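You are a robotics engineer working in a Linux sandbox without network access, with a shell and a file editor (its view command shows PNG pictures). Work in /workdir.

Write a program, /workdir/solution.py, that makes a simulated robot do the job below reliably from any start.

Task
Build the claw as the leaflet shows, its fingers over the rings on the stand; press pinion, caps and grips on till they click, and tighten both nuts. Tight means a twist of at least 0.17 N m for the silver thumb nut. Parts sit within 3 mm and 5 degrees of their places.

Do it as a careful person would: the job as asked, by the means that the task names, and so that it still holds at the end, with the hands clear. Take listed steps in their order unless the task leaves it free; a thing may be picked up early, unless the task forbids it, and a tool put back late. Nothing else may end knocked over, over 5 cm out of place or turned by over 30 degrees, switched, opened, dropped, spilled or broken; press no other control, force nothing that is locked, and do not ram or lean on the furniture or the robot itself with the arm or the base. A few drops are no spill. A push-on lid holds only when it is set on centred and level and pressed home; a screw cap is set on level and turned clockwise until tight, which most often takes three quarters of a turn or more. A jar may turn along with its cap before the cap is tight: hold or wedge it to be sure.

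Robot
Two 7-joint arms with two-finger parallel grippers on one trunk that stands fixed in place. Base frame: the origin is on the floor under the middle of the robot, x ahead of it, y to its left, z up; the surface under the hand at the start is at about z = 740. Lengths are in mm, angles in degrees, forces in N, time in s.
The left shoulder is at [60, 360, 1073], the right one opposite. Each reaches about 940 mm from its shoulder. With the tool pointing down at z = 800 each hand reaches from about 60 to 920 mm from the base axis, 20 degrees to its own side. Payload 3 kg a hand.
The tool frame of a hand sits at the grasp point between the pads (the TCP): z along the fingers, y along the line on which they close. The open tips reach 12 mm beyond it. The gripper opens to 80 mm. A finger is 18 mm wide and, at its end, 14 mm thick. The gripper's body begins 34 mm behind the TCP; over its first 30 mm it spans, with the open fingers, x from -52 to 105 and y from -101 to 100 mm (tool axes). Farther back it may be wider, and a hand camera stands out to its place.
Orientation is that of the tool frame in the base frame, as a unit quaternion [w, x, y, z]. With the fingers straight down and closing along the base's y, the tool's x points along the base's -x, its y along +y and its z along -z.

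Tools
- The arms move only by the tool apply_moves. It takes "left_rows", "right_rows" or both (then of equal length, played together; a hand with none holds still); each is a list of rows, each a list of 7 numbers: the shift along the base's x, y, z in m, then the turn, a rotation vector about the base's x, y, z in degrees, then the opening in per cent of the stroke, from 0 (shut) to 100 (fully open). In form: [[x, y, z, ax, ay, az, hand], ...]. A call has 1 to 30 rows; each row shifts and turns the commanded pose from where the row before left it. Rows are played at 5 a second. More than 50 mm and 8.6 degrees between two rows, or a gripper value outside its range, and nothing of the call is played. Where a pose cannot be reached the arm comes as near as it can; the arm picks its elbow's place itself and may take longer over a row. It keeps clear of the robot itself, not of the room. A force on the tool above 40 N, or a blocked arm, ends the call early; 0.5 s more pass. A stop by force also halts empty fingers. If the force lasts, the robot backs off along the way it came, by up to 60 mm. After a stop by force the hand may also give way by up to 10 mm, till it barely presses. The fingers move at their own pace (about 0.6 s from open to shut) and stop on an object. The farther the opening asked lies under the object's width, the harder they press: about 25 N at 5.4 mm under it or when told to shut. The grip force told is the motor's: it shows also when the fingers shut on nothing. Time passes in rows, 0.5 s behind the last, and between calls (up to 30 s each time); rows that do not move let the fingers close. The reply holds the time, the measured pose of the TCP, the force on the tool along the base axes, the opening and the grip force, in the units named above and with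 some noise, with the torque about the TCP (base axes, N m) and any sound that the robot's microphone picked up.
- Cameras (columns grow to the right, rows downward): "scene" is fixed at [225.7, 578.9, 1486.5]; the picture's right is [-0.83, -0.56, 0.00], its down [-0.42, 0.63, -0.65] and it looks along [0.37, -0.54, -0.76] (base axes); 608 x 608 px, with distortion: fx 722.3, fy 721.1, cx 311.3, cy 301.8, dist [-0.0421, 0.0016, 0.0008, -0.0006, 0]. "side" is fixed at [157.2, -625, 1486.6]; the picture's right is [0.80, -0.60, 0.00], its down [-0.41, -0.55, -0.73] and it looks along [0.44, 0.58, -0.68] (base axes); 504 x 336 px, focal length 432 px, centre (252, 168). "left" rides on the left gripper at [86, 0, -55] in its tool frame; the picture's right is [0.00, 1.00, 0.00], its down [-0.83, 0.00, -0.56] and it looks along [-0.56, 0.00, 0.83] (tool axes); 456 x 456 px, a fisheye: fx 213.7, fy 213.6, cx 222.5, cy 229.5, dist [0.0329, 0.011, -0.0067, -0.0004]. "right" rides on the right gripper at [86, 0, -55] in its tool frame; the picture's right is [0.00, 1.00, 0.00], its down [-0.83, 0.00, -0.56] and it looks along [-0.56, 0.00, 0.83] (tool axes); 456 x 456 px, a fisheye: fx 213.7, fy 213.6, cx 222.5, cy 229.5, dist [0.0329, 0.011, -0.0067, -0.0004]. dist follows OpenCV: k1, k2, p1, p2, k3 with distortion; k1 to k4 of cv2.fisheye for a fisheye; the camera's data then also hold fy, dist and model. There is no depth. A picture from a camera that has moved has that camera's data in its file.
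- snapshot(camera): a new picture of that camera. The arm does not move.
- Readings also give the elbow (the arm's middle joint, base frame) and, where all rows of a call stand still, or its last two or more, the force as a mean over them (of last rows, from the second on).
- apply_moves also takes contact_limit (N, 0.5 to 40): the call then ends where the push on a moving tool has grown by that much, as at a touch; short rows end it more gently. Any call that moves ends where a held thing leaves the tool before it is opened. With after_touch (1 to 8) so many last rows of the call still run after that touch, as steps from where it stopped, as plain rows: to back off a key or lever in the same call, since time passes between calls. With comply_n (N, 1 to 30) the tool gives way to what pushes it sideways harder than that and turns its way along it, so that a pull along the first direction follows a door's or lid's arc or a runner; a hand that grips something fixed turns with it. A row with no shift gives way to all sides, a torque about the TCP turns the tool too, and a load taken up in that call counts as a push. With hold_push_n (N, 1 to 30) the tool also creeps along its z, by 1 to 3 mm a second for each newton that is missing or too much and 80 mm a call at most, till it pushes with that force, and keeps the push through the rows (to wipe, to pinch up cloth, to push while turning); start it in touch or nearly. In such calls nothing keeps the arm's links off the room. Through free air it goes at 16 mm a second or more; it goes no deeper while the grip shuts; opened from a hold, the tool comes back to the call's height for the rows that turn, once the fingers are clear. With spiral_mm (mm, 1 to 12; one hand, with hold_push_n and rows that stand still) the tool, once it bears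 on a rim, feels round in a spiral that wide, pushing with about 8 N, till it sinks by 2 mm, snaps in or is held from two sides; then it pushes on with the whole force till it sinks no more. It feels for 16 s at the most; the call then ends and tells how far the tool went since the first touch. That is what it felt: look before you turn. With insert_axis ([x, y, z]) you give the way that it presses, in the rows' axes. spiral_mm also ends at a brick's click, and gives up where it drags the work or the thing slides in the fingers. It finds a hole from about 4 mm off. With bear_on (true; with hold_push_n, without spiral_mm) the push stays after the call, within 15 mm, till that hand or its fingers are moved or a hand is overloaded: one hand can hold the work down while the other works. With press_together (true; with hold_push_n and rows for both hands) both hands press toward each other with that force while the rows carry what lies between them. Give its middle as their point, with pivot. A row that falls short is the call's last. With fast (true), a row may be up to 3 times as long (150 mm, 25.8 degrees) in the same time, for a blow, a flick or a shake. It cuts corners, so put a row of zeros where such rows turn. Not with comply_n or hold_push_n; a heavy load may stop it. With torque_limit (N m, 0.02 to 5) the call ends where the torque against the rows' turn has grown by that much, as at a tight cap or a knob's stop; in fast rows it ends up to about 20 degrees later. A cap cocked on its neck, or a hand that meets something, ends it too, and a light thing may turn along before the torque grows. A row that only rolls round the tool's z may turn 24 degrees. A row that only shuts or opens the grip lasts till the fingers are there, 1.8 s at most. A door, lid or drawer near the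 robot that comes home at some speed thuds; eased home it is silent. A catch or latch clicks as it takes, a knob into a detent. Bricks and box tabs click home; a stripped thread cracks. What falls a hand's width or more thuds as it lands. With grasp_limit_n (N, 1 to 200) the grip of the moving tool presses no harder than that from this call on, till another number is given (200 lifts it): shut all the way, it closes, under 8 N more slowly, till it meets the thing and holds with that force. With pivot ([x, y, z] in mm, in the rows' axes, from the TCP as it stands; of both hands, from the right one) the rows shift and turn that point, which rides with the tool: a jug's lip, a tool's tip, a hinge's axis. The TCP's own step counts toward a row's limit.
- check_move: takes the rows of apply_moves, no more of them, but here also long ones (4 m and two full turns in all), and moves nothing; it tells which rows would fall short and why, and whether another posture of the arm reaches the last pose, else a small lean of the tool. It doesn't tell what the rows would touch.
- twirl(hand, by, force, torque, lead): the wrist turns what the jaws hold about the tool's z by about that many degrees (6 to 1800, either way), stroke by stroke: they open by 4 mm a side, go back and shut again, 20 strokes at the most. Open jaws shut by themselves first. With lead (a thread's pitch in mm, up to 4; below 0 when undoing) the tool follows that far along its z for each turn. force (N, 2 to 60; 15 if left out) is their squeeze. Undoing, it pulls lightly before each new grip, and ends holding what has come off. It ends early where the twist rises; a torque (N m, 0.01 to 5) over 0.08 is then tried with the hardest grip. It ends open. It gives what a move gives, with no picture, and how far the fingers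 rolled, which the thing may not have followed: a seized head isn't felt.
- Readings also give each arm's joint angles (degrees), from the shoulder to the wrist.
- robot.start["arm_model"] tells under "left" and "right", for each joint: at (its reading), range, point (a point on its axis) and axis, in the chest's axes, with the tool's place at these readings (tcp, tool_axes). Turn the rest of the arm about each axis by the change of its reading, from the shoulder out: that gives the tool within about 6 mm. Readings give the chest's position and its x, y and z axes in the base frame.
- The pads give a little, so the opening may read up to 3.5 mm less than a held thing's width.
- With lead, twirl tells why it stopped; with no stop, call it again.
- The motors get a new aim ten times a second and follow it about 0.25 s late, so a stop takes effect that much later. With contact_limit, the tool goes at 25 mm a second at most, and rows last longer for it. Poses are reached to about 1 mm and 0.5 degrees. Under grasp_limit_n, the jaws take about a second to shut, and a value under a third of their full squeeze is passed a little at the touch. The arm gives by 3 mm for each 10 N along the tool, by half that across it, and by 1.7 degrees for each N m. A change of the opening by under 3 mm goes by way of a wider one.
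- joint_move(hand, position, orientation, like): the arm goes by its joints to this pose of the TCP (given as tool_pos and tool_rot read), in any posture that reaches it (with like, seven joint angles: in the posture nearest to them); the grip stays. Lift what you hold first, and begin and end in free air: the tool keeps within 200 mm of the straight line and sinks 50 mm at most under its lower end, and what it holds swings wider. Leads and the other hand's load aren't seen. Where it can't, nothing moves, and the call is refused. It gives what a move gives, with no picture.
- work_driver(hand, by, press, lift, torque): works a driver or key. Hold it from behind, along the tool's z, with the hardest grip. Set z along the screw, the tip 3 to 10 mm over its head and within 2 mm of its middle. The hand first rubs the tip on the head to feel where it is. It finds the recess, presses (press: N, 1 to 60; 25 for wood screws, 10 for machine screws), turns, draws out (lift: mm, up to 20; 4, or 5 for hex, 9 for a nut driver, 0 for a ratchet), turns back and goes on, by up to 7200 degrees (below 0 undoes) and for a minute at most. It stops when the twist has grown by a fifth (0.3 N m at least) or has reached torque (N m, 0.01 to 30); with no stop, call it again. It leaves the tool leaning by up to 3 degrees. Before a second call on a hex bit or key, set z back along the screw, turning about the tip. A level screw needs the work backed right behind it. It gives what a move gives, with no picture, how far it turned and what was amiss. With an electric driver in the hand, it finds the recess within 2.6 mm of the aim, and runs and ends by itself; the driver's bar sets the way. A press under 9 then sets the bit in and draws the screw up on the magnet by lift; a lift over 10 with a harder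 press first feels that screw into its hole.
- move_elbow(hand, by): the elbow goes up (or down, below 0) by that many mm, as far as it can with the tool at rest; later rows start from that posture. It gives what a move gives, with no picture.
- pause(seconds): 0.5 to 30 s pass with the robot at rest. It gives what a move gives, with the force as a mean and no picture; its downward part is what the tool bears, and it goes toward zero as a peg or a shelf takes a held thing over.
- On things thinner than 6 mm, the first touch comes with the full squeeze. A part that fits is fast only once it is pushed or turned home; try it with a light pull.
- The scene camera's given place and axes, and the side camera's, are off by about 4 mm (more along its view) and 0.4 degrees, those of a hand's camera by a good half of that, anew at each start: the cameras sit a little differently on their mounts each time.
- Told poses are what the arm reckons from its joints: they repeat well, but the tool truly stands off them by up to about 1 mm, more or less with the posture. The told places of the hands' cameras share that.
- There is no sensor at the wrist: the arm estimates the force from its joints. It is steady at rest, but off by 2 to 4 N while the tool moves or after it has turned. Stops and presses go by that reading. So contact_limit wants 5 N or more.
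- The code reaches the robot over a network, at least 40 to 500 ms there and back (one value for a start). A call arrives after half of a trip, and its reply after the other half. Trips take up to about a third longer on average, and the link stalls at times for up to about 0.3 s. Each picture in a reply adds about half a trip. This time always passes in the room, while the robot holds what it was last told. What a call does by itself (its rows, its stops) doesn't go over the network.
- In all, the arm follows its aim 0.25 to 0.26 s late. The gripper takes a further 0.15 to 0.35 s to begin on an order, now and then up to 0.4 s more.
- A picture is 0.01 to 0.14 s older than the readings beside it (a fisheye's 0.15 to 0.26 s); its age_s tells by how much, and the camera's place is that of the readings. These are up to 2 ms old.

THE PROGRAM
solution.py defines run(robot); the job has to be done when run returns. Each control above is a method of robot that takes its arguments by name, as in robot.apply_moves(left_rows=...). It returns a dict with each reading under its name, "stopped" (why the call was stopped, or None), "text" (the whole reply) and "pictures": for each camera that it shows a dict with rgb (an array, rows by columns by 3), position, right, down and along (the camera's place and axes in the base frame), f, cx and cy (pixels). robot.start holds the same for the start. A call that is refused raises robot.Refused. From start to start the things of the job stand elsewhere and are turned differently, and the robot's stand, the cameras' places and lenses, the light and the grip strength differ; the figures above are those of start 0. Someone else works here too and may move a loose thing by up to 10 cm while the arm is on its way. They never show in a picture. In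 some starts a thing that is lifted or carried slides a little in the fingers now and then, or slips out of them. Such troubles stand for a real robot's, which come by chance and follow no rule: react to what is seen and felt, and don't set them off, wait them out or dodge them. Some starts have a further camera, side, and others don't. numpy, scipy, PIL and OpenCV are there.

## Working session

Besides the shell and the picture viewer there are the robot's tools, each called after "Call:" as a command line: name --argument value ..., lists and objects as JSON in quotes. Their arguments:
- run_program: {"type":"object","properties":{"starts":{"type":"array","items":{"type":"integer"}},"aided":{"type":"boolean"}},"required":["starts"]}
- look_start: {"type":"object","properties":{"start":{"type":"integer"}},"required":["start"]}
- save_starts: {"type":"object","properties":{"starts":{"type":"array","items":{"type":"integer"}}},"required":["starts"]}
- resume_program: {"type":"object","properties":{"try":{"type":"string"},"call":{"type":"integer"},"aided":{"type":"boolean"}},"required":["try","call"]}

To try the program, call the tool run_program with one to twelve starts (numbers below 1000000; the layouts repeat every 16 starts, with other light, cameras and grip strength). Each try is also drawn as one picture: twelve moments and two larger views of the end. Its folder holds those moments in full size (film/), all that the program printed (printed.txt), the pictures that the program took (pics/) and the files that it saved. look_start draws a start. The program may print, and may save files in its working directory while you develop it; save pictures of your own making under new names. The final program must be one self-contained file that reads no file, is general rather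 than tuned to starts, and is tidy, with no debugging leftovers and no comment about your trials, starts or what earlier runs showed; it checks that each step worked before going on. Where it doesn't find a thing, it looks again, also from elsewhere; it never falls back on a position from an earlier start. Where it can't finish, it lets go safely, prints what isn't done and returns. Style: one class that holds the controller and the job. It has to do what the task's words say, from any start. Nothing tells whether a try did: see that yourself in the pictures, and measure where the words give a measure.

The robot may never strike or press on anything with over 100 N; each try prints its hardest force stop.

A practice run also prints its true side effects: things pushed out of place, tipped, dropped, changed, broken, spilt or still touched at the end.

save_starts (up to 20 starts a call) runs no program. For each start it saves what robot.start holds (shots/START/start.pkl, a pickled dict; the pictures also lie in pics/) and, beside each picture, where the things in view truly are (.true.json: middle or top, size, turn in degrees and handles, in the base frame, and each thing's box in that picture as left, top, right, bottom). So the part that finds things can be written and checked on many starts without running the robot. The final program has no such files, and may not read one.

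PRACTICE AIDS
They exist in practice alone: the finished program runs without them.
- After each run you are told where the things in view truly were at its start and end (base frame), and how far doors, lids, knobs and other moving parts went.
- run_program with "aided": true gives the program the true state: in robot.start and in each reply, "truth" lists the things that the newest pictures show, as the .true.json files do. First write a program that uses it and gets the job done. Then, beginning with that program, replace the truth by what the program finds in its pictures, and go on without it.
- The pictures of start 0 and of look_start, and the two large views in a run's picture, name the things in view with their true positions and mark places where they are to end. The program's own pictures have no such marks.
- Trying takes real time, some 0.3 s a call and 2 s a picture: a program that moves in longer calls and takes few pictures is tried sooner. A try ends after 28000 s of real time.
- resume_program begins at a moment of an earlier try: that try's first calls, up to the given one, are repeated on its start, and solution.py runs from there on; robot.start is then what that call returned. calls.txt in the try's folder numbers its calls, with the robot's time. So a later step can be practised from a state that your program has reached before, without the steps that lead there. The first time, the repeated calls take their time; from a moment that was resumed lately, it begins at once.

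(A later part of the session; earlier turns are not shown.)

```bash
cd /workdir && sed -n 1,420p solution.py
```

```text
"""Builds the claw kit on its stand in the order of the leaflet.

Every thing is a small solid model whose edges are fitted to the hand cameras' pictures.
Lengths are in mm and angles in degrees; a pose is a 4 x 4 matrix.
"""
from collections import Counter
from contextlib import suppress
from functools import lru_cache
from itertools import chain, islice, product
from types import SimpleNamespace

import cv2
import numpy as np
from scipy import ndimage
from scipy.optimize import least_squares
from scipy.spatial import ConvexHull
from scipy.spatial.transform import Rotation


# ---------------------------------------------------------------- poses

def pose(x=0.0, y=0.0, z=0.0, yaw=0.0, pitch=0.0, roll=0.0):
    matrix = twist((x, y, z, 0, 0, yaw))
    return matrix @ twist((0, 0, 0, 0, pitch, 0)) @ twist((0, 0, 0, roll, 0, 0)) if pitch or roll else matrix


def twist(vector):
    """The pose of a shift and a rotation vector."""
    matrix = np.eye(4)
    matrix[:3, :3] = cv2.Rodrigues(np.radians(np.asarray(vector[3:], float)))[0]
    matrix[:3, 3] = vector[:3]
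    return matrix


def untwist(matrix):
    return np.r_[matrix[:3, 3], Rotation.from_matrix(matrix[:3, :3]).as_rotvec(degrees=True)]


def inverse(matrix):
    return np.linalg.inv(matrix)


def apply(matrix, points):
    return np.asarray(points, float) @ matrix[:3, :3].T + matrix[:3, 3]


def distance(matrix, other):
    return np.linalg.norm((matrix - other)[:3, 3])


def heading(matrix):
    return np.degrees(np.arctan2(matrix[1, 0], matrix[0, 0]))


def lean(matrix):
    return np.degrees(np.arccos(np.clip(matrix[2, 2], -1, 1)))


def wrap(angle, period=360.0):
    return (angle + period / 2) % period - period / 2


def unit(vectors):
    return vectors / (np.linalg.norm(vectors, axis=-1, keepdims=True) + 1e-12)


def polar(radius, angle):
    angle = np.radians(angle)
    return np.stack([radius * np.cos(angle), radius * np.sin(angle)], -1)


# ---------------------------------------------------------------- solid models

def arc(x, y, radius, start=0, stop=360):
    count = int(abs(stop - start) / 7.5) + 1
    return polar(radius, np.linspace(start, stop, count, endpoint=stop - start != 360)) + (x, y)


def box(x0, x1, y0, y1, radius=0.0):
    if not radius:
        return np.array([(x1, y1), (x0, y1), (x0, y0), (x1, y0)], float)
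    corners = box(x0 + radius, x1 - radius, y0 + radius, y1 - radius)
    return np.vstack([arc(x, y, radius, 90 * i, 90 * i + 90) for i, (x, y) in enumerate(corners)])


def teeth(radius, angles):
    """The outline of gear teeth of module 2 on this pitch radius."""
    flank = [(-2.3, -1.6), (0, -1.4), (1.9, -0.5), (1.9, 0.5), (0, 1.4), (-2.3, 1.6)]
    return np.array([polar(radius + out, angle + np.degrees(side / (radius + out)))
                     for angle in angles for out, side in flank])


def along(line, step, closed=True):
    """Evenly spread points of a polyline, and its direction at each."""
    line = np.vstack([line, line[:1]]) if closed else np.asarray(line, float)
    sides = np.diff(line, axis=0)
    ends = np.r_[0, np.cumsum(np.linalg.norm(sides, axis=1))]
    count = max(int(ends[-1] / step), 12)
    at = (np.arange(count) + 0.5) * ends[-1] / count
    side = np.searchsorted(ends, at) - 1
    return line[side] + unit(sides)[side] * (at - ends[side])[:, None], unit(sides)[side]


def level(points, z):
    return np.c_[points, np.full(len(points), float(z))]


def prism(outline, low, high, top=1.0, foot=1.0, side=1.0):
    """An upright prism; top, foot and side say how far its edges are trusted in a picture."""
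    return SimpleNamespace(outline=outline, low=low, high=high, top=top, foot=foot, side=side)


def mark(line, z, facing=1, ink=0, closed=True):
    """A line on a level face: the rim of a hole or a label, or a light (1) or dark (-1) stroke."""
    return SimpleNamespace(line=line, z=z, facing=facing, ink=ink, closed=closed)


def solid(prisms, marks=(), step=1.0, cell=0.25):
    """Samples the edges of a model and rasters its footprints."""
    rows = []
    for body in prisms:
        body.points, direction = along(body.outline, step)
        body.normals = direction[:, ::-1] * (1, -1)
        for z, facing, weight in ((body.high, 1, body.top), (body.low, -1, body.foot)):
            if weight:
                rest = np.tile([facing, body.high - body.low, weight, 0], (len(direction), 1))
                rows.append(np.c_[level(body.points, z), level(direction, 0), level(body.normals, 0), rest])
        body.cell, body.corner = cell, body.outline.min(0) - 10
        cells = (body.outline - body.corner) / cell
        inside = np.zeros(tuple((cells.max(0) + 10 / cell).astype(int)), np.uint8)
        cv2.fillPoly(inside, [np.round(cells[:, ::-1] * 16).astype(np.int32)], 1, shift=4)
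        body.depth = (ndimage.distance_transform_edt(inside) - ndimage.distance_transform_edt(1 - inside)) * cell
    for item in marks:
        points, direction = along(item.line, step, item.closed)
        rest = np.tile([0, 0, 0, item.facing, 0, 3 if item.ink else 1, item.ink], (len(points), 1))
        rows.append(np.c_[level(points, item.z), level(direction, 0), rest])
    rows = np.vstack(rows)
    centre = np.average([np.r_[np.argwhere(body.depth > 0).mean(0) * cell + body.corner, (body.low + body.high) / 2]
                         for body in prisms], 0, [(body.depth > 0).sum() * (body.high - body.low) for body in prisms])
    return SimpleNamespace(prisms=prisms, cell=cell, step=step, points=rows[:, :3], tangents=rows[:, 3:6],
                           normals=rows[:, 6:9], facing=rows[:, 9], wall=rows[:, 10], weight=rows[:, 11],
                           ink=rows[:, 12], centre=centre)


def surface(shape, count):
    """About so many points spread over the faces of a shape, and the normal at each."""
    rows = []
    for body in shape.prisms:
        flat = np.argwhere(body.depth[::4, ::4] > 0) * 4 * shape.cell + body.corner
        rows += [np.c_[level(flat, z), level(0 * flat, up)] for z, up in ((body.high, 1), (body.low, -1))]
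        rim, direction = along(body.outline, 4 * shape.cell)
        rows += [np.c_[level(rim, z), level(direction[:, ::-1] * (1, -1), 0)]
                 for z in np.arange(body.low + 0.5, body.high, 4 * shape.cell)]
    rows = np.vstack(rows)
    chosen, apart = [], np.full(len(rows), np.inf)
    for _ in range(count):
        chosen.append(rows[apart.argmax()])
        apart = np.minimum(apart, np.linalg.norm((rows - chosen[-1]) * (1, 1, 1, 3, 3, 3), axis=1))
    return np.hsplit(np.array(chosen), 2)


def rests(shape, rolls, two_faced):
    """The poses in which a shape lies still on level ground, its centre over the origin; upright first."""
    faces = ConvexHull(shape.points - shape.centre).equations
    feet = -faces[:, :3] * faces[:, 3:]
    stable = faces[((feet @ faces[:, :3].T + faces[:, 3]).max(1) < 0.02) & ~(two_faced & (faces[:, 2] > 0.9))]
    found = [pose(*-shape.centre[:2])]
    for x, y, z, depth in stable[np.argsort(-stable[:, 3])]:
        tip, way = np.degrees(np.arccos(np.clip(-z, -1, 1))), 0 if rolls else np.degrees(np.arctan2(y, x))
        rest = pose(z=-depth, yaw=way, pitch=tip) @ pose(yaw=-way) @ pose(*-shape.centre)
        sole = shape.points[(shape.points - shape.centre) @ (x, y, z) + depth > -0.03]
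        steady = np.ptp(sole, axis=0).max() > 3 and (abs(z) > 0.1 or sole[:, 2].max() > shape.centre[2] + 2.5)
        if -depth < 22 and steady and all(lean(rest @ inverse(other)) > 12 for other in found):
            found.append(rest)
    return found


def depth_in(body, points):
    """How far points lie within a prism's footprint; below 0 outside it."""
    cells = np.clip((points[..., :2] - body.corner) / body.cell + 0.5, 0, np.array(body.depth.shape) - 1).astype(int)
    return body.depth[cells[..., 0], cells[..., 1]]


def gap(points, things):
    """The least distance, up to 9 mm, from some points to things given as (shape, place); below 0 inside one."""
    least = 9.0
    for shape, place in things:
        local = (points - place[:3, 3]) @ place[:3, :3]
        for body in shape.prisms:
            apart = np.maximum(local[:, 2] - body.high, body.low - local[:, 2])
            near = apart < least
            if near.any():
                least = np.maximum(apart[near], -depth_in(body, local[near])).min(initial=least)
            if least < -3:
                return least
    return least


def covered(shape, points, eye, margin):
    """Which points the shape, grown by the margin, hides from the eye (all in the shape's frame)."""
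    rays = eye - points
    rise = np.where(np.abs(rays[:, 2]) < 1e-6, 1e-6, rays[:, 2])
    hidden = np.zeros(len(points), bool)
    for body in shape.prisms:
        ends = np.clip((np.array([[body.low - margin], [body.high + margin]]) - points[:, 2]) / rise, 0, 1)
        some = np.flatnonzero((ends[0] != ends[1]) & ~hidden)
        share = np.linspace(ends[0, some], ends[1, some], 14)
        hidden[some] = (depth_in(body, points[some] + share[..., None] * rays[some]) > -margin).any(0)
    return hidden


def edges_seen(shape, eye):
    """Points, directions, weights and inks of the edges that show from the eye (in the shape's frame)."""
    rays = eye - shape.points
    face = rays[:, 2] * shape.facing > 0
    slant = (unit(rays) * shape.normals).sum(1)
    wall = shape.wall * slant / np.linalg.norm(rays, axis=1)
    weight = shape.weight * (face | (slant > 0)) * np.where(face & (slant > 0), 0.5, 1)
    weight = weight * np.where((wall > 0.004) & (wall < 0.014), 0.3, 1)
    rows = [np.c_[shape.points, shape.tangents, weight, shape.ink][weight > 0]]
    for body in shape.prisms:
        if body.side:
            front = ((eye[:2] - body.points) * body.normals).sum(1) > 0
            heights = np.arange(body.low + 1, body.high - 0.9, shape.step)
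            for index in np.flatnonzero(front != np.roll(front, 1)):
                x, y = (body.points[index] + body.points[index - 1]) / 2
                rows.append(np.array([[x, y, z, 0, 0, 1, body.side, 0] for z in heights]))
    rows = np.vstack(rows)
    rows = rows[~covered(shape, rows[:, :3], eye, -2 * shape.cell)]
    return rows[:, :3], rows[:, 3:6], rows[:, 6], rows[:, 7]


# ---------------------------------------------------------------- the kit

STUDS = -34, 56


def holes(places, top, radius=2.75):
    return [mark(arc(x, y, radius), z, facing) for x, y in places for z, facing in ((top, 1), (0, -1))]


def capped(radius, height):
    return solid([prism(arc(0, 0, radius), 0, height - 1.3, top=0.6),
                  prism(arc(0, 0, radius - 1.3), height - 1.3, height, top=0.6, foot=0, side=0)],
                 [mark(arc(0, 0, 2.8), 0, -1)], step=0.7)


def finger(side):
    knee, tip = np.array([64.0, -12.1]), np.array([99.0, -26.9])
    corner = polar(7.04, 73.2)
    outline = np.vstack([arc(0, 0, 7, 79.3, 259.3), knee - corner, arc(*tip, 7, -112.9, 67.1), knee + corner])
    return solid([prism((outline * (1, side))[::side], 0, 8),
                  prism(arc(tip[0], tip[1] * side, 3), 8, 22.5, top=0.3, foot=0.3)],
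                 holes([(0, 0), (38, -7.2 * side)], 8))


def stand():
    deck = np.vstack([arc(80, 48, 10, 0, 90), [(-4, 58)], arc(-40, 40, 6, 108, 180), arc(-42, -3, 4, 180, 270),
                      [(-6.5, -7)], arc(-0.5, -52, 6, 180, 270), arc(80, -48, 10, 270, 360)])
    pivots = [(x, y * side, side) for x, y in ((0, 18.2), (38, 11)) for side in (1, -1)]
    prisms = [prism(deck, -4, -0.3, side=0), prism(box(-76, 166, -76, 76), -48, -35.3, side=0),
              prism(box(127, 153, -46, 46), -35, 7.7, side=0), prism(deck, -35, -4, 0, 0, 0),
              prism(box(-57.6, -11.6, -45.4, -19.4), -32, -16.5, 0, 0, 0)]
    prisms += [prism(arc(x, y, 2.5), 0, 9.4, 0, 0, 0) for x, y, _ in pivots]
    prisms += [prism(arc(x, 0, 2.5), 0, 22, 0, 0, 0) for x in STUDS]
    marks = [mark(polar(np.array([9, 56]), 35 * side) + (x, y), 0, ink=1, closed=False) for x, y, side in pivots]
    marks += [mark(arc(139.75, y, 9.95), 8.05, ink=-1) for y in (19.96, -19.96)]
    return solid(prisms, marks, step=3, cell=0.5)


def tray(*ribs):
    border = box(-123, 123, -109, 109, 8)
    rims = [box(-123, 123, y - 2, y + 2) for y in (-107, 107)] + [box(x - 2, x + 2, -109, 109) for x in (-121, 121)]
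    prisms = [prism(border, 0, 4, top=0, side=0)] + [prism(rim, 0, 7.9, 0, 0, 0) for rim in rims]
    prisms += [prism(box(x - 2.5, x + 2.5, -80, -25), 4, 12, 0, 0, 0) for x in ribs]
    return solid(prisms, [mark(border, 7.5)], step=6, cell=0.5)


PIN = prism(arc(50, 0, 2.5), 8, 23.5, top=0.2, foot=0.2, side=0.5)
SHAPES = {
    'servo': solid([prism(box(-20, 20, -10, 10), 0, 30), prism(box(-27, 27, -9, 9), 20.5, 22.5, foot=0.3, side=0),
                    prism(arc(10, 0, 2.9), 30, 36, 0.5, 0.5, 0.5), prism(box(-38, -27, -4, 4), 19, 23, 0, 0, 0)],
                   [mark(box(-17.2, -3.8, -8.7, 8.7), 30.3)]),
    'arm': solid([prism(np.vstack([[(14.07, 6.5)], teeth(18, range(45, 326, 20)), [(14.07, -6.5)],
                                   arc(50, 0, 6.5, -90, 90)]), 0, 8, foot=0.5, side=0), PIN], holes([(0, 0)], 8)),
    'pinion': solid([prism(teeth(10, range(0, 360, 36)), 0, 8, side=0.3), prism(arc(0, 0, 6.8), 8, 15.7, foot=0)],
                    [mark(arc(0, 0, 3), 0, -1)], step=0.7),
    'link': solid([prism(np.vstack([arc(0, 0, 6.5, 90, 270), arc(50, 0, 6.5, -90, 90)]), 0, 8), PIN],
                  holes([(0, 0)], 8)),
    'spacer': solid([prism(arc(0, 0, 6), 0, 10)], holes([(0, 0)], 10), step=0.7),
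    'cover': solid([prism(box(-56, 56, -23, 23), 0, 5, side=0)], holes([(-45, 0), (45, 0)], 5), step=1.5),
    'nut': solid([prism(arc(0, 0, 11.7), 5, 13), prism(arc(0, 0, 5), 0, 5, 0, 0.3, 0)], holes([(0, 0)], 13, 2.6)),
    'left finger': finger(1),
    'right finger': finger(-1),
    'cap': capped(6.5, 11.9),
    'grip': capped(8.5, 18.9),
    'stand': stand(),
    'dark tray': tray(),
    'blue tray': tray(14.6, 70.6),
    'sheet': solid([prism(box(0, 200, -210, 210), -1, 0, foot=0, side=0)], step=4, cell=1),
    'easel': solid([prism(np.array([(-4, 0), (240, 0), (131, 265)], float), -209.5, 209.5)], step=20, cell=1),
}

# Redness, blueness and lightness beside the table's wood, and how far each may stray; a second pair is for glare.
WHITE = (-0.1, 0.15, 0.35), (0.06, 0.07, 0.25)
ORANGE = (0.41, -0.3, -0.08), (0.1, 0.14, 0.4)
COLOURS = {
    'servo': ((-0.31, 0.58, -0.3), (0.11, 0.09, 0.4), (-0.18, 0.4, -0.12), (0.045, 0.07, 0.4)),
    'link': ((-0.7, 0.16, -0.15), (0.16, 0.09, 0.4)),
    'pinion': ((0.62, 0.2, -0.3), (0.2, 0.12, 0.4)), 'spacer': ((0.06, -0.2, -0.25), (0.09, 0.2, 0.45)),
    'cover': ((0.08, -0.62, -0.03), (0.1, 0.2, 0.4)), 'grip': ((-0.12, 0.27, -0.68), (0.07, 0.08, 0.18)),
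    'arm': WHITE, 'nut': WHITE, 'cap': WHITE, 'left finger': ORANGE, 'right finger': ORANGE,
    'stand': ((-0.14, 0.23, -0.08), (0.06, 0.07, 0.22)), 'dark tray': ((-0.12, 0.24, -0.5), (0.06, 0.08, 0.2)),
    'blue tray': ((-0.32, 0.39, -0.14), (0.08, 0.09, 0.35)), 'wood': ((0.01, -0.02, 0), (0.06, 0.1, 0.3)),
}
# The turn after which a part looks the same again.
PERIODS = dict.fromkeys(SHAPES, 360) | {'cover': 180, 'pinion': 36, 'spacer': 0, 'nut': 0, 'cap': 0, 'grip': 0}


def hold(x, y, width, low, high, yaw=0.0, cost=0.0, roll=0.0):
    """A spot for the jaws on a part, between two heights; yaw None is round, and cost None not good for fitting."""
    return SimpleNamespace(x=x, y=y, width=width, low=low, high=high, yaw=yaw, cost=cost, roll=roll)


def face_hold(height, x=0.0, y=0.0):
    """A spot for the jaws on the foot and the top of a part that lies on its side."""
    return hold(x, y, height, 0, height, 0, None, 90)


def finger_holds(side):
    return ([hold(x, -0.189 * x * side, 14, 1.3, 8, -10.7 * side, cost)
             for x, cost in ((50, 0), (58, 1), (42, 2), (30, None), (18, None), (6, None))]
            + [hold(x, (15 - 0.423 * x) * side, 14, 1.3, 8, -22.9 * side, None) for x in (76, 90)]
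            + [hold(99, -26.9 * side, 6, 10, 23, None, None)])


PIN_HOLD = hold(50, 0, 5, 10, 24, None, None)
HOLDS = {
    'servo': [hold(15.5, 0, 20, 21, 30)] + [hold(x, 0, 20, 16, 30, 0, None) for x in (0, -8, 8, -15, 15)]
    + [hold(10, 0, 6, 31.3, 36, None, None), hold(0, 0, 41, 1.3, 12, 90, None)],
    'arm': [hold(x, 0, 13, 1.3, 8, 0, cost) for x, cost in ((31, 0), (37, 2), (44, 5))]
    + [hold(0, 0, 40, 1.3, 8, yaw, None) for yaw in (-5, 15, -25)] + [PIN_HOLD],
    'link': [hold(x, 0, 13, 1.3, 8, 0, abs(x - 36) / 5) for x in (36, 30, 42, 24, 16, 8)]
    + [hold(25, 0, 63, 1.3, 8, 90, None), PIN_HOLD],
    'cover': [hold(x, 0, 46, -0.8, 5, 0, abs(x) / 4 if abs(x) < 20 else None) for x in range(-36, 37, 12)],
    'left finger': finger_holds(1), 'right finger': finger_holds(-1),
    'pinion': [hold(0, 0, 14, 9.2, 16, None), hold(0, 0, 24, 1.3, 8, None, None), face_hold(16)],
    'spacer': [hold(0, 0, 12, 1.5, 10, None), face_hold(10)],
    'nut': [hold(0, 0, 24, 4.5, 13, None), face_hold(13)],
    'cap': [hold(0, 0, 13, 2.5, 11.5, None), face_hold(12)],
    'grip': [hold(0, 0, 17, 4.7, 19, None), face_hold(19)],
}
# Parts that may lie on either face, and parts whose outline is much the same however they lie.
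TWO_FACED, PLAIN = ('spacer', 'cover'), ('servo', 'spacer', 'cap', 'grip')
RESTS = {kind: rests(SHAPES[kind], PERIODS[kind] < 180, kind in TWO_FACED) for kind in HOLDS}
# How far above its place a part meets what it goes on.
ENTRIES = {'servo': 15, 'arm': 9.5, 'pinion': 8, 'link': 9.5, 'spacer': 22, 'cover': 12, 'nut': 7,
           'left finger': 16, 'right finger': 16, 'cap': 8, 'grip': 15}
BARS, FINGERS = ('arm', 'link'), ('left finger', 'right finger')
RIDERS = FINGERS + ('cap', 'grip')
# How far a part that is in place may shift, rise and turn, and the parts whose play moves the place of another.
PLAY = {'servo': (0.2, 0, 0.6), 'arm': (0.15, 0, 4), 'pinion': (0.3, 0, 4), 'link': (0.15, 0, 4),
        'spacer': (0.5, 0, 0), 'cover': (0.5, 0, 0.5), 'nut': (0.2, 2, 0), 'left finger': (1, 0, 1.5),
        'right finger': (1, 0, 1.5), 'cap': (0.5, 0, 0), 'grip': (1, 0, 0)}
SUPPORTS = {'arm': ('arm',), 'pinion': ('servo', 'arm'), 'cap': FINGERS, 'grip': FINGERS}
PRESSED = 'pinion', 'cap', 'grip'
# How far above its place a part is let go: the jaws have no room beside a spacer there, and a nut meets its thread.
RELEASES = dict.fromkeys(HOLDS, 0) | {'spacer': 8.2, 'nut': 5}
# Where a part that does not go on is tried next: ahead of the aim, beside it, and turned by so many of its steps.
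FEELS = [(0, 0, 0), (0.9, 0, 1), (-0.9, 0, -1), (0, 0.9, -0.5), (0, -0.9, 0.5), (1.8, 0, 0), (-1.8, 0, 0)]
TURNS = {'pinion': 6, 'arm': 1.5}

# The leaflet's steps: each part and its place on the stand.
LEAFLET = [('servo', pose(-34.6, -32.4, -31)), ('arm', pose(0, 18.2, 0, 35)), ('arm', pose(0, -18.2, 0, -35)),
           ('pinion', pose(-24.6, -32.4, 0, 12)), ('link', pose(38, 11, 0, 35)), ('link', pose(38, -11, 0, -35)),
           ('spacer', pose(56, 0, 0)), ('spacer', pose(-34, 0, 0)), ('cover', pose(11, 0, 10)),
           ('nut', pose(-34, 0, 15)), ('nut', pose(56, 0, 15)),
           ('left finger', pose(40.96, 46.88, 8)), ('right finger', pose(40.96, -46.88, 8)),
           ('cap', pose(78.96, 39.68, 16)), ('cap', pose(78.96, -39.68, 16)),
           ('cap', pose(40.96, 46.88, 16)), ('cap', pose(40.96, -46.88, 16)),
           ('grip', pose(139.96, 19.98, 16)), ('grip', pose(139.96, -19.98, 16))]


def side_of(seat):
    return np.sign(seat[1, 3])


def leeway(part, reach):
    """Places that a part on the stand may have: as the claw swings by up to this angle, and higher till it is fast."""
    angles, places = swing(part) + np.arange(-reach, reach + 0.1, 5 / 7), [part.seat]
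    if part.kind in RIDERS:
        line = 35 * side_of(part.seat)
        places = [pose(*polar(50, line + angle) - polar(50, line)) @ part.seat for angle in angles]
    elif part.kind in BARS + ('pinion',):
        places = [part.seat @ pose(yaw=angle) for angle in angles]
    return [pose(z=z) @ place for place in places for z in range(1 if part.fast else ENTRIES[part.kind] - 1)]


def swing(part):
    """The angle by which a part has turned off its seat; of one that rides on an arm and a link, theirs."""
    if part.kind not in RIDERS:
        return heading(inverse(part.seat) @ part.place)
    line = 35 * side_of(part.seat)
    x, y = polar(50, line) + (part.place - part.seat)[:2, 3]
    return np.degrees(np.arctan2(y, x)) - line


def astray(part, due):
    """How far a riding part is off its seat, or the pin of an arm or link off the swing that is due."""
    return distance(part.place, part.seat) if part.kind in RIDERS else 50 * np.radians(abs(swing(part) - due))


# ---------------------------------------------------------------- pictures

def project(lens, points):
    """Pixels of points given in the axes of a hand's fisheye camera."""
    aside = np.hypot(points[..., 0], points[..., 1]) + 1e-9
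    angle = np.arctan2(aside, points[..., 2])
    scale = angle * np.polyval(np.r_[lens['dist'][::-1], 1], np.minimum(angle * angle, 2.5)) / aside
    return points[..., :2] * scale[..., None] * (lens['f'], lens['fy']) + (lens['cx'], lens['cy'])
```

```bash
cd /workdir/dev && python dry.py 3 | tail -3
```

```text
line up [('cap', 0.0), ('cap', 0.0), ('grip', 0.0), ('grip', 0.0)]
The claw is built.
898.6000000000045 Counter() []
```

Call:
run_program --starts '[96,97,98,99,100,101,102,103,104,105]'

```text
start 96: the program ran to its end; ended at 1079 s after 543 calls; force stops 0; side effects: none; picture: runs/024_start96/film.png
truly, at the start (base frame, mm): claw body middle [698.0, -60.0, 775.0], turned -91.0 degrees; blue servo middle [656.0, -245.0, 762.0], turned -143.0 degrees; geared arm middle [514.0, 133.0, 752.0], turned -103.0 degrees; straight link middle [845.0, 188.0, 752.0], turned -171.0 degrees; left claw finger middle [703.0, 211.0, 755.0], turned -169.0 degrees; short brass spacer middle [464.0, -282.0, 745.0], turned -92.0 degrees; geared arm middle [612.0, 162.0, 756.0], turned -90.0 degrees; straight link middle [477.0, 28.0, 752.0], turned -78.0 degrees; right claw finger middle [576.0, 325.0, 751.0], turned -99.0 degrees; short brass spacer middle [506.0, -322.0, 745.0], turned -94.0 degrees; claw cover middle [722.0, -334.0, 754.0], turned -90.0 degrees; red pinion middle [751.0, -189.0, 752.0], turned 158.0 degrees; push-on cap middle [650.0, -440.0, 746.0], turned 2.0 degrees; push-on cap middle [398.0, -269.0, 746.0], turned 110.0 degrees; rubber grip middle [753.0, 95.0, 753.0], turned 88.0 degrees; silver thumb nut middle [636.0, -377.0, 750.0], turned -107.0 degrees
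truly, at the end (base frame, mm): claw body middle [697.0, -57.0, 775.0], turned -91.0 degrees; blue servo middle [612.0, -88.0, 776.0], turned -91.0 degrees; geared arm middle [667.0, -85.0, 800.0], turned -126.0 degrees; straight link middle [710.0, -83.0, 800.0], turned -127.0 degrees; left claw finger middle [744.0, -26.0, 807.0], turned -92.0 degrees; geared arm middle [668.0, -28.0, 800.0], turned -57.0 degrees; straight link middle [712.0, -32.0, 800.0], turned -57.0 degrees; right claw finger middle [742.0, -92.0, 807.0], turned -91.0 degrees; claw cover middle [663.0, -57.0, 800.0], turned 88.0 degrees; red pinion middle [627.0, -88.0, 796.0], turned -89.0 degrees; push-on cap middle [692.0, -104.0, 810.0], turned 32.0 degrees; push-on cap middle [695.0, -11.0, 810.0], turned 139.0 degrees; rubber grip middle [792.0, -80.0, 814.0], turned 40.0 degrees; silver thumb nut middle [708.0, -58.0, 809.0], turned -113.0 degrees; push-on cap middle [730.0, -98.0, 810.0], turned -26.0 degrees; push-on cap middle [732.0, -19.0, 810.0], turned -79.0 degrees
Setback: the nut is not tight.
Setback: the left finger lies otherwise than it seemed.
The claw is built.

start 97: the program ran to its end; ended at 1110 s after 529 calls; force stops 0; side effects: none; picture: runs/024_start97/film.png
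truly, at the start (base frame, mm): claw body middle [688.0, -3.0, 775.0], turned -86.0 degrees; blue servo middle [729.0, -366.0, 758.0], turned 168.0 degrees; geared arm middle [494.0, 200.0, 752.0], turned -145.0 degrees; straight link middle [496.0, 359.0, 752.0], turned -4.0 degrees; left claw finger middle [750.0, 298.0, 755.0], turned -73.0 degrees; short brass spacer middle [634.0, -348.0, 745.0], turned -138.0 degrees; geared arm middle [644.0, 213.0, 756.0], turned 60.0 degrees; straight link middle [506.0, 105.0, 752.0], turned 55.0 degrees; right claw finger middle [764.0, 185.0, 755.0], turned 138.0 degrees; short brass spacer middle [567.0, -164.0, 749.0], turned 80.0 degrees; claw cover middle [722.0, -284.0, 754.0], turned -90.0 degrees; red pinion middle [509.0, -85.0, 748.0], turned -35.0 degrees; push-on cap middle [527.0, -33.0, 746.0], turned -59.0 degrees; push-on cap middle [486.0, -227.0, 746.0], turned -31.0 degrees; rubber grip middle [629.0, -260.0, 753.0], turned -102.0 degrees; silver thumb nut middle [769.0, -223.0, 750.0], turned 47.0 degrees
truly, at the end (base frame, mm): claw body middle [688.0, -1.0, 775.0], turned -86.0 degrees; blue servo middle [605.0, -39.0, 776.0], turned -86.0 degrees; geared arm middle [659.0, -32.0, 800.0], turned -123.0 degrees; straight link middle [702.0, -26.0, 800.0], turned -123.0 degrees; left claw finger middle [731.0, 35.0, 807.0], turned -86.0 degrees; geared arm middle [656.0, 25.0, 800.0], turned -51.0 degrees; straight link middle [699.0, 25.0, 800.0], turned -51.0 degrees; right claw finger middle [734.0, -33.0, 807.0], turned -86.0 degrees; claw cover middle [654.0, -3.0, 800.0], turned 94.0 degrees; red pinion middle [620.0, -38.0, 796.0], turned 94.0 degrees; push-on cap middle [719.0, 40.0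, 810.0], turned -25.0 degrees; push-on cap middle [681.0, 45.0, 810.0], turned 3.0 degrees; rubber grip middle [782.0, -15.0, 814.0], turned -144.0 degrees; silver thumb nut middle [609.0, -7.0, 809.0], turned 137.0 degrees; push-on cap middle [723.0, -40.0, 810.0], turned 91.0 degrees; push-on cap middle [686.0, -50.0, 810.0], turned 38.0 degrees
The claw is built.

start 98: the program ran to its end; ended at 1236 s after 507 calls; force stops 0; side effects: none; picture: runs/024_start98/film.png
truly, at the start (base frame, mm): claw body middle [673.0, 40.0, 775.0], turned -90.0 degrees; blue servo middle [891.0, -218.0, 758.0], turned -101.0 degrees; geared arm middle [612.0, 328.0, 756.0], turned -90.0 degrees; straight link middle [496.0, 203.0, 752.0], turned -103.0 degrees; left claw finger middle [736.0, 304.0, 755.0], turned -49.0 degrees; short brass spacer middle [602.0, -315.0, 745.0], turned 88.0 degrees; geared arm middle [496.0, 109.0, 752.0], turned 140.0 degrees; straight link middle [730.0, 445.0, 752.0], turned -129.0 degrees; right claw finger middle [725.0, 193.0, 755.0], turned 87.0 degrees; short brass spacer middle [749.0, -312.0, 745.0], turned 24.0 degrees; claw cover middle [722.0, -234.0, 754.0], turned -90.0 degrees; red pinion middle [600.0, -108.0, 752.0], turned 4.0 degrees; push-on cap middle [709.0, -84.0, 750.0], turned -114.0 degrees; push-on cap middle [486.0, -144.0, 746.0], turned -180.0 degrees; rubber grip middle [544.0, -321.0, 749.0], turned -13.0 degrees; silver thumb nut middle [629.0, -266.0, 750.0], turned 42.0 degrees
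truly, at the end (base frame, mm): claw body middle [672.0, 42.0, 775.0], turned -91.0 degrees; blue servo middle [587.0, 12.0, 776.0], turned -91.0 degrees; geared arm middle [642.0, 14.0, 800.0], turned -127.0 degrees; straight link middle [686.0, 67.0, 800.0], turned -57.0 degrees; left claw finger middle [719.0, 74.0, 807.0], turned -91.0 degrees; geared arm middle [643.0, 71.0, 800.0], turned -57.0 degrees; straight link middle [685.0, 17.0, 800.0], turned -126.0 degrees; right claw finger middle [716.0, 8.0, 807.0], turned -91.0 degrees; claw cover middle [639.0, 43.0, 800.0], turned 89.0 degrees; red pinion middle [602.0, 11.0, 796.0], turned 126.0 degrees; push-on cap middle [707.0, 81.0, 810.0], turned -116.0 degrees; push-on cap middle [667.0, -5.0, 810.0], turned 179.0 degrees; rubber grip middle [766.0, 21.0, 814.0], turned -30.0 degrees; silver thumb nut middle [683.0, 42.0, 809.0], turned -9.0 degrees; push-on cap middle [670.0, 89.0, 810.0], turned -14.0 degrees; push-on cap middle [705.0, 2.0, 810.0], turned 89.0 degrees
Setback: the link is not where it was seen.
The claw is built.

start 99: the program ran to its end; ended at 1172 s after 498 calls; force stops 0; side effects: none; picture: runs/024_start99/film.png
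truly, at the start (base frame, mm): claw body middle [677.0, -47.0, 775.0], turned -86.0 degrees; blue servo middle [588.0, -296.0, 762.0], turned 163.0 degrees; geared arm middle [595.0, 183.0, 756.0], turned -79.0 degrees; straight link middle [446.0, 283.0, 752.0], turned -37.0 degrees; left claw finger middle [731.0, 201.0, 755.0], turned -90.0 degrees; short brass spacer middle [463.0, -349.0, 745.0], turned -177.0 degrees; geared arm middle [441.0, 127.0, 752.0], turned 164.0 degrees; straight link middle [629.0, 301.0, 752.0], turned -82.0 degrees; right claw finger middle [728.0, 114.0, 755.0], turned -70.0 degrees; short brass spacer middle [794.0, -261.0, 749.0], turned -128.0 degrees; claw cover middle [722.0, -334.0, 754.0], turned -90.0 degrees; red pinion middle [535.0, -183.0, 748.0], turned -156.0 degrees; push-on cap middle [808.0, -156.0, 746.0], turned -7.0 degrees; push-on cap middle [516.0, -293.0, 746.0], turned -13.0 degrees; rubber grip middle [503.0, -361.0, 749.0], turned -135.0 degrees; silver thumb nut middle [535.0, -251.0, 746.0], turned -148.0 degrees
truly, at the end (base frame, mm): claw body middle [678.0, -45.0, 775.0], turned -87.0 degrees; blue servo middle [595.0, -82.0, 776.0], turned -87.0 degrees; geared arm middle [647.0, -18.0, 800.0], turned -52.0 degrees; straight link middle [693.0, -69.0, 800.0], turned -122.0 degrees; left claw finger middle [722.0, -9.0, 807.0], turned -87.0 degrees; geared arm middle [650.0, -75.0, 800.0], turned -123.0 degrees; straight link middle [690.0, -19.0, 800.0], turned -51.0 degrees; right claw finger middle [725.0, -76.0, 807.0], turned -87.0 degrees; claw cover middle [645.0, -47.0, 800.0], turned 93.0 degrees; red pinion middle [611.0, -81.0, 796.0], turned -16.0 degrees; push-on cap middle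 [714.0, -83.0, 810.0], turned 70.0 degrees; push-on cap middle [677.0, -92.0, 810.0], turned 3.0 degrees; rubber grip middle [774.0, -60.0, 814.0], turned 160.0 degrees; silver thumb nut middle [599.0, -49.0, 809.0], turned -11.0 degrees; push-on cap middle [710.0, -3.0, 810.0], turned -41.0 degrees; push-on cap middle [671.0, 2.0, 810.0], turned 129.0 degrees
The claw is built.

start 100: the program ran to its end; ended at 1188 s after 553 calls; force stops 0; side effects: none; picture: runs/024_start100/film.png
truly, at the start (base frame, mm): claw body middle [673.0, -66.0, 775.0], turned -89.0 degrees; blue servo middle [585.0, -472.0, 758.0], turned -55.0 degrees; geared arm middle [609.0, 362.0, 752.0], turned 70.0 degrees; straight link middle [509.0, 194.0, 752.0], turned 114.0 degrees; left claw finger middle [731.0, 202.0, 755.0], turned -90.0 degrees; short brass spacer middle [790.0, -256.0, 749.0], turned 149.0 degrees; geared arm middle [426.0, 210.0, 752.0], turned 155.0 degrees; straight link middle [753.0, 258.0, 756.0], turned 97.0 degrees; right claw finger middle [650.0, 119.0, 755.0], turned 81.0 degrees; short brass spacer middle [750.0, -398.0, 745.0], turned 179.0 degrees; claw cover middle [722.0, -334.0, 754.0], turned -90.0 degrees; red pinion middle [681.0, -417.0, 748.0], turned -168.0 degrees; push-on cap middle [509.0, -290.0, 746.0], turned -96.0 degrees; push-on cap middle [892.0, -292.0, 746.0], turned 62.0 degrees; rubber grip middle [516.0, -46.0, 749.0], turned 32.0 degrees; silver thumb nut middle [628.0, -204.0, 750.0], turned 7.0 degrees
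truly, at the end (base frame, mm): claw body middle [673.0, -66.0, 775.0], turned -90.0 degrees; blue servo middle [587.0, -98.0, 776.0], turned -90.0 degrees; geared arm middle [643.0, -94.0, 800.0], turned -124.0 degrees; straight link middle [686.0, -40.0, 800.0], turned -55.0 degrees; left claw finger middle [717.0, -32.0, 807.0], turned -90.0 degrees; geared arm middle [642.0, -37.0, 800.0], turned -54.0 degrees; straight link middle [687.0, -91.0, 800.0], turned -124.0 degrees; right claw finger middle [719.0, -98.0, 807.0], turned -91.0 degrees; claw cover middle [639.0, -66.0, 800.0], turned 90.0 degrees; red pinion middle [603.0, -98.0, 796.0], turned -18.0 degrees; push-on cap middle [668.0, -18.0, 810.0], turned -62.0 degrees; push-on cap middle [669.0, -111.0, 810.0], turned -178.0 degrees; rubber grip middle [768.0, -85.0, 814.0], turned -104.0 degrees; silver thumb nut middle [594.0, -66.0, 809.0], turned 111.0 degrees; push-on cap middle [707.0, -105.0, 810.0], turned -67.0 degrees; push-on cap middle [706.0, -26.0, 810.0], turned -54.0 degrees
Setback: the spacer has shifted in the jaws.
The claw is built.

start 101: the program ran to its end; ended at 1289 s after 518 calls; force stops 0; side effects: none; picture: runs/024_start101/film.png
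truly, at the start (base frame, mm): claw body middle [673.0, 40.0, 775.0], turned -90.0 degrees; blue servo middle [475.0, -52.0, 758.0], turned 32.0 degrees; geared arm middle [640.0, 286.0, 756.0], turned -172.0 degrees; straight link middle [496.0, 112.0, 752.0], turned 13.0 degrees; left claw finger middle [809.0, 370.0, 751.0], turned -143.0 degrees; short brass spacer middle [615.0, -209.0, 749.0], turned 106.0 degrees; geared arm middle [659.0, 427.0, 752.0], turned 34.0 degrees; straight link middle [493.0, 419.0, 752.0], turned -26.0 degrees; right claw finger middle [737.0, 172.0, 755.0], turned 74.0 degrees; short brass spacer middle [520.0, -199.0, 745.0], turned 98.0 degrees; claw cover middle [722.0, -234.0, 754.0], turned -90.0 degrees; red pinion middle [863.0, -240.0, 748.0], turned -65.0 degrees; push-on cap middle [482.0, -311.0, 746.0], turned 146.0 degrees; push-on cap middle [748.0, -170.0, 750.0], turned -170.0 degrees; rubber grip middle [671.0, -316.0, 749.0], turned -58.0 degrees; silver thumb nut middle [584.0, -299.0, 748.0], turned -166.0 degrees
truly, at the end (base frame, mm): claw body middle [673.0, 40.0, 775.0], turned -90.0 degrees; blue servo middle [496.0, 158.0, 750.0], turned 69.0 degrees; geared arm middle [641.0, 286.0, 756.0], turned -172.0 degrees; straight link middle [552.0, 166.0, 749.0], turned 9.0 degrees; left claw finger middle [809.0, 370.0, 751.0], turned -143.0 degrees; short brass spacer middle [615.0, -209.0, 749.0], turned 106.0 degrees; geared arm middle [659.0, 427.0, 752.0], turned 34.0 degrees; straight link middle [493.0, 419.0, 752.0], turned -26.0 degrees; right claw finger middle [738.0, 172.0, 755.0], turned 74.0 degrees; short brass spacer middle [520.0, -199.0, 745.0], turned 98.0 degrees; claw cover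 middle [722.0, -234.0, 754.0], turned -90.0 degrees; red pinion middle [863.0, -240.0, 748.0], turned -65.0 degrees; push-on cap middle [482.0, -311.0, 746.0], turned 146.0 degrees; push-on cap middle [748.0, -170.0, 750.0], turned -170.0 degrees; rubber grip middle [671.0, -316.0, 749.0], turned -58.0 degrees; silver thumb nut middle [584.0, -299.0, 748.0], turned -166.0 degrees
Setback: stopped in row 9 (right hand): the held thing left the tool; the commanded pose is now the measured one.
Setback: the jaws met something beside the servo.
Setback: the jaws met something beside the servo.
Setback: the jaws met something beside the servo.
Setback: the jaws met something beside the servo.
Setback: the servo is not where it was seen.
Setback: the servo lies otherwise than it seemed.
Setback: the servo is not where it was seen.
Setback: the servo lies otherwise than it seemed.
Setback: the servo is not where it was seen.
Stopped. Not done: servo, arm, arm, pinion, link, link, spacer, spacer, cover, nut, nut, left finger, right finger, cap, cap, cap, cap, grip, grip, fingers over the rings.

start 102: the program ran to its end; ended at 1057 s after 522 calls; force stops 0; side effects: none; picture: runs/024_start102/film.png
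truly, at the start (base frame, mm): claw body middle [700.0, 36.0, 775.0], turned -88.0 degrees; blue servo middle [775.0, -142.0, 762.0], turned 13.0 degrees; geared arm middle [611.0, 431.0, 752.0], turned -123.0 degrees; straight link middle [722.0, 308.0, 756.0], turned -68.0 degrees; left claw finger middle [815.0, 359.0, 751.0], turned -159.0 degrees; short brass spacer middle [789.0, 137.0, 745.0], turned -45.0 degrees; geared arm middle [612.0, 262.0, 756.0], turned -90.0 degrees; straight link middle [520.0, 225.0, 752.0], turned 134.0 degrees; right claw finger middle [731.0, 223.0, 755.0], turned -90.0 degrees; short brass spacer middle [571.0, -316.0, 745.0], turned -64.0 degrees; claw cover middle [722.0, -234.0, 754.0], turned -90.0 degrees; red pinion middle [509.0, 66.0, 748.0], turned 73.0 degrees; push-on cap middle [461.0, -315.0, 746.0], turned 33.0 degrees; push-on cap middle [498.0, 18.0, 746.0], turned 108.0 degrees; rubber grip middle [589.0, -173.0, 753.0], turned -4.0 degrees; silver thumb nut middle [584.0, -88.0, 750.0], turned 73.0 degrees
truly, at the end (base frame, mm): claw body middle [662.0, 38.0, 775.0], turned -89.0 degrees; blue servo middle [578.0, 4.0, 776.0], turned -89.0 degrees; geared arm middle [633.0, 8.0, 800.0], turned -125.0 degrees; straight link middle [676.0, 12.0, 800.0], turned -124.0 degrees; left claw finger middle [707.0, 72.0, 807.0], turned -89.0 degrees; geared arm middle [632.0, 66.0, 800.0], turned -54.0 degrees; straight link middle [676.0, 63.0, 800.0], turned -54.0 degrees; right claw finger middle [708.0, 5.0, 807.0], turned -88.0 degrees; claw cover middle [629.0, 37.0, 800.0], turned 91.0 degrees; red pinion middle [594.0, 4.0, 796.0], turned -18.0 degrees; push-on cap middle [658.0, -10.0, 810.0], turned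 62.0 degrees; push-on cap middle [696.0, 78.0, 810.0], turned 154.0 degrees; rubber grip middle [757.0, 20.0, 814.0], turned -63.0 degrees; silver thumb nut middle [583.0, 36.0, 809.0], turned 140.0 degrees; push-on cap middle [658.0, 84.0, 810.0], turned -62.0 degrees; push-on cap middle [696.0, -2.0, 810.0], turned -8.0 degrees
The claw is built.

start 103: the program ran to its end; ended at 1161 s after 517 calls; force stops 0; side effects: none; picture: runs/024_start103/film.png
truly, at the start (base frame, mm): claw body middle [667.0, 22.0, 775.0], turned -90.0 degrees; blue servo middle [743.0, -175.0, 762.0], turned 77.0 degrees; geared arm middle [632.0, 466.0, 752.0], turned 23.0 degrees; straight link middle [451.0, -5.0, 752.0], turned 135.0 degrees; left claw finger middle [725.0, 311.0, 755.0], turned -88.0 degrees; short brass spacer middle [536.0, -106.0, 745.0], turned -4.0 degrees; geared arm middle [611.0, 264.0, 756.0], turned 110.0 degrees; straight link middle [443.0, 279.0, 752.0], turned -15.0 degrees; right claw finger middle [728.0, 232.0, 755.0], turned -88.0 degrees; short brass spacer middle [514.0, 142.0, 745.0], turned 89.0 degrees; claw cover middle [722.0, -234.0, 754.0], turned -90.0 degrees; red pinion middle [585.0, -145.0, 752.0], turned 33.0 degrees; push-on cap middle [735.0, 132.0, 746.0], turned 19.0 degrees; rubber grip middle [520.0, -244.0, 749.0], turned 151.0 degrees; silver thumb nut middle [787.0, -123.0, 750.0], turned 68.0 degrees; push-on cap middle [593.0, -301.0, 746.0], turned 14.0 degrees
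truly, at the end (base frame, mm): claw body middle [668.0, 22.0, 775.0], turned -90.0 degrees; blue servo middle [583.0, -10.0, 776.0], turned -90.0 degrees; geared arm middle [638.0, -6.0, 800.0], turned -125.0 degrees; straight link middle [681.0, 48.0, 800.0], turned -55.0 degrees; left claw finger middle [713.0, 55.0, 807.0], turned -91.0 degrees; geared arm middle [638.0, 51.0, 800.0], turned -54.0 degrees; straight link middle [681.0, -3.0, 800.0], turned -126.0 degrees; right claw finger middle [713.0, -11.0, 807.0], turned -90.0 degrees; claw cover middle [634.0, 22.0, 800.0], turned 91.0 degrees; red pinion middle [598.0, -10.0, 796.0], turned 163.0 degrees; push-on cap middle [702.0, 62.0, 810.0], turned 35.0 degrees; push-on cap middle [664.0, -25.0, 810.0], turned -120.0 degrees; rubber grip middle [763.0, 2.0, 814.0], turned 75.0 degrees; silver thumb nut middle [589.0, 22.0, 809.0], turned -153.0 degrees; push-on cap middle [664.0, 70.0, 810.0], turned 16.0 degrees; push-on cap middle [701.0, -18.0, 810.0], turned -95.0 degrees
Setback: the servo is not where it was seen.
The claw is built.

start 104: the program ran to its end; ended at 1212 s after 526 calls; force stops 0; side effects: none; picture: runs/024_start104/film.png
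truly, at the start (base frame, mm): claw body middle [734.0, 56.0, 775.0], turned -92.0 degrees; blue servo middle [676.0, -94.0, 762.0], turned -170.0 degrees; geared arm middle [542.0, 395.0, 752.0], turned -162.0 degrees; straight link middle [506.0, -48.0, 752.0], turned -149.0 degrees; left claw finger middle [715.0, 336.0, 755.0], turned 94.0 degrees; short brass spacer middle [626.0, -208.0, 749.0], turned 94.0 degrees; geared arm middle [544.0, 278.0, 752.0], turned -23.0 degrees; straight link middle [682.0, 189.0, 756.0], turned -45.0 degrees; right claw finger middle [782.0, 209.0, 755.0], turned -90.0 degrees; short brass spacer middle [568.0, 83.0, 745.0], turned 80.0 degrees; claw cover middle [772.0, -234.0, 754.0], turned -90.0 degrees; red pinion middle [719.0, -106.0, 752.0], turned 162.0 degrees; push-on cap middle [791.0, -177.0, 750.0], turned 137.0 degrees; push-on cap middle [782.0, -64.0, 746.0], turned -64.0 degrees; rubber grip middle [804.0, -281.0, 753.0], turned 26.0 degrees; silver thumb nut middle [531.0, -188.0, 746.0], turned 63.0 degrees
truly, at the end (base frame, mm): claw body middle [734.0, 57.0, 775.0], turned -93.0 degrees; blue servo middle [647.0, 30.0, 776.0], turned -93.0 degrees; geared arm middle [703.0, 30.0, 800.0], turned -129.0 degrees; straight link middle [746.0, 31.0, 800.0], turned -129.0 degrees; left claw finger middle [781.0, 88.0, 807.0], turned -94.0 degrees; geared arm middle [706.0, 88.0, 800.0], turned -58.0 degrees; straight link middle [749.0, 82.0, 800.0], turned -58.0 degrees; right claw finger middle [777.0, 21.0, 807.0], turned -93.0 degrees; short brass spacer middle [745.0, 56.0, 793.0], turned 106.0 degrees; claw cover middle [701.0, 59.0, 800.0], turned 87.0 degrees; red pinion middle [663.0, 29.0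, 796.0], turned -57.0 degrees; push-on cap middle [733.0, 104.0, 810.0], turned -120.0 degrees; push-on cap middle [770.0, 95.0, 810.0], turned 65.0 degrees; rubber grip middle [830.0, 71.0, 814.0], turned 111.0 degrees; silver thumb nut middle [655.0, 62.0, 809.0], turned 131.0 degrees; push-on cap middle [727.0, 10.0, 810.0], turned -24.0 degrees
The claw is built.

start 105: the program ran to its end; ended at 1356 s after 595 calls; force stops 0; side effects: none; picture: runs/024_start105/film.png
truly, at the start (base frame, mm): claw body middle [723.0, -10.0, 775.0], turned -90.0 degrees; blue servo middle [658.0, -146.0, 762.0], turned 133.0 degrees; geared arm middle [531.0, 119.0, 752.0], turned 11.0 degrees; straight link middle [584.0, 356.0, 752.0], turned -38.0 degrees; left claw finger middle [810.0, 178.0, 755.0], turned 67.0 degrees; short brass spacer middle [741.0, -367.0, 745.0], turned 172.0 degrees; geared arm middle [662.0, 174.0, 756.0], turned 98.0 degrees; straight link middle [507.0, 18.0, 752.0], turned 114.0 degrees; right claw finger middle [831.0, 358.0, 751.0], turned -116.0 degrees; short brass spacer middle [870.0, -80.0, 745.0], turned 4.0 degrees; claw cover middle [772.0, -284.0, 754.0], turned -90.0 degrees; red pinion middle [653.0, -367.0, 748.0], turned 131.0 degrees; push-on cap middle [550.0, -90.0, 746.0], turned -77.0 degrees; push-on cap middle [584.0, -380.0, 746.0], turned -11.0 degrees; rubber grip middle [475.0, -207.0, 749.0], turned -64.0 degrees; silver thumb nut middle [503.0, -103.0, 746.0], turned 129.0 degrees
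truly, at the end (base frame, mm): claw body middle [685.0, -8.0, 775.0], turned -90.0 degrees; blue servo middle [600.0, -40.0, 776.0], turned -90.0 degrees; geared arm middle [655.0, -36.0, 800.0], turned -124.0 degrees; straight link middle [699.0, -33.0, 800.0], turned -124.0 degrees; left claw finger middle [730.0, 25.0, 807.0], turned -90.0 degrees; geared arm middle [655.0, 21.0, 800.0], turned -55.0 degrees; straight link middle [699.0, 17.0, 800.0], turned -55.0 degrees; right claw finger middle [731.0, -41.0, 807.0], turned -91.0 degrees; claw cover middle [652.0, -8.0, 800.0], turned 90.0 degrees; red pinion middle [615.0, -40.0, 796.0], turned -91.0 degrees; push-on cap middle [719.0, -47.0, 810.0], turned -78.0 degrees; push-on cap middle [681.0, 39.0, 810.0], turned 35.0 degrees; rubber grip middle [781.0, -29.0, 814.0], turned -142.0 degrees; silver thumb nut middle [606.0, -8.0, 809.0], turned -160.0 degrees; push-on cap middle [719.0, 32.0, 810.0], turned -59.0 degrees; push-on cap middle [681.0, -54.0, 810.0], turned -15.0 degrees
Setback: the cap is not where it was seen.
Setback: stopped in row 10 (right hand): the held thing left the tool; the commanded pose is now the measured one.
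Setback: the spacer lies otherwise than it seemed.
Setback: the spacer has shifted in the jaws.
The claw is built.
```

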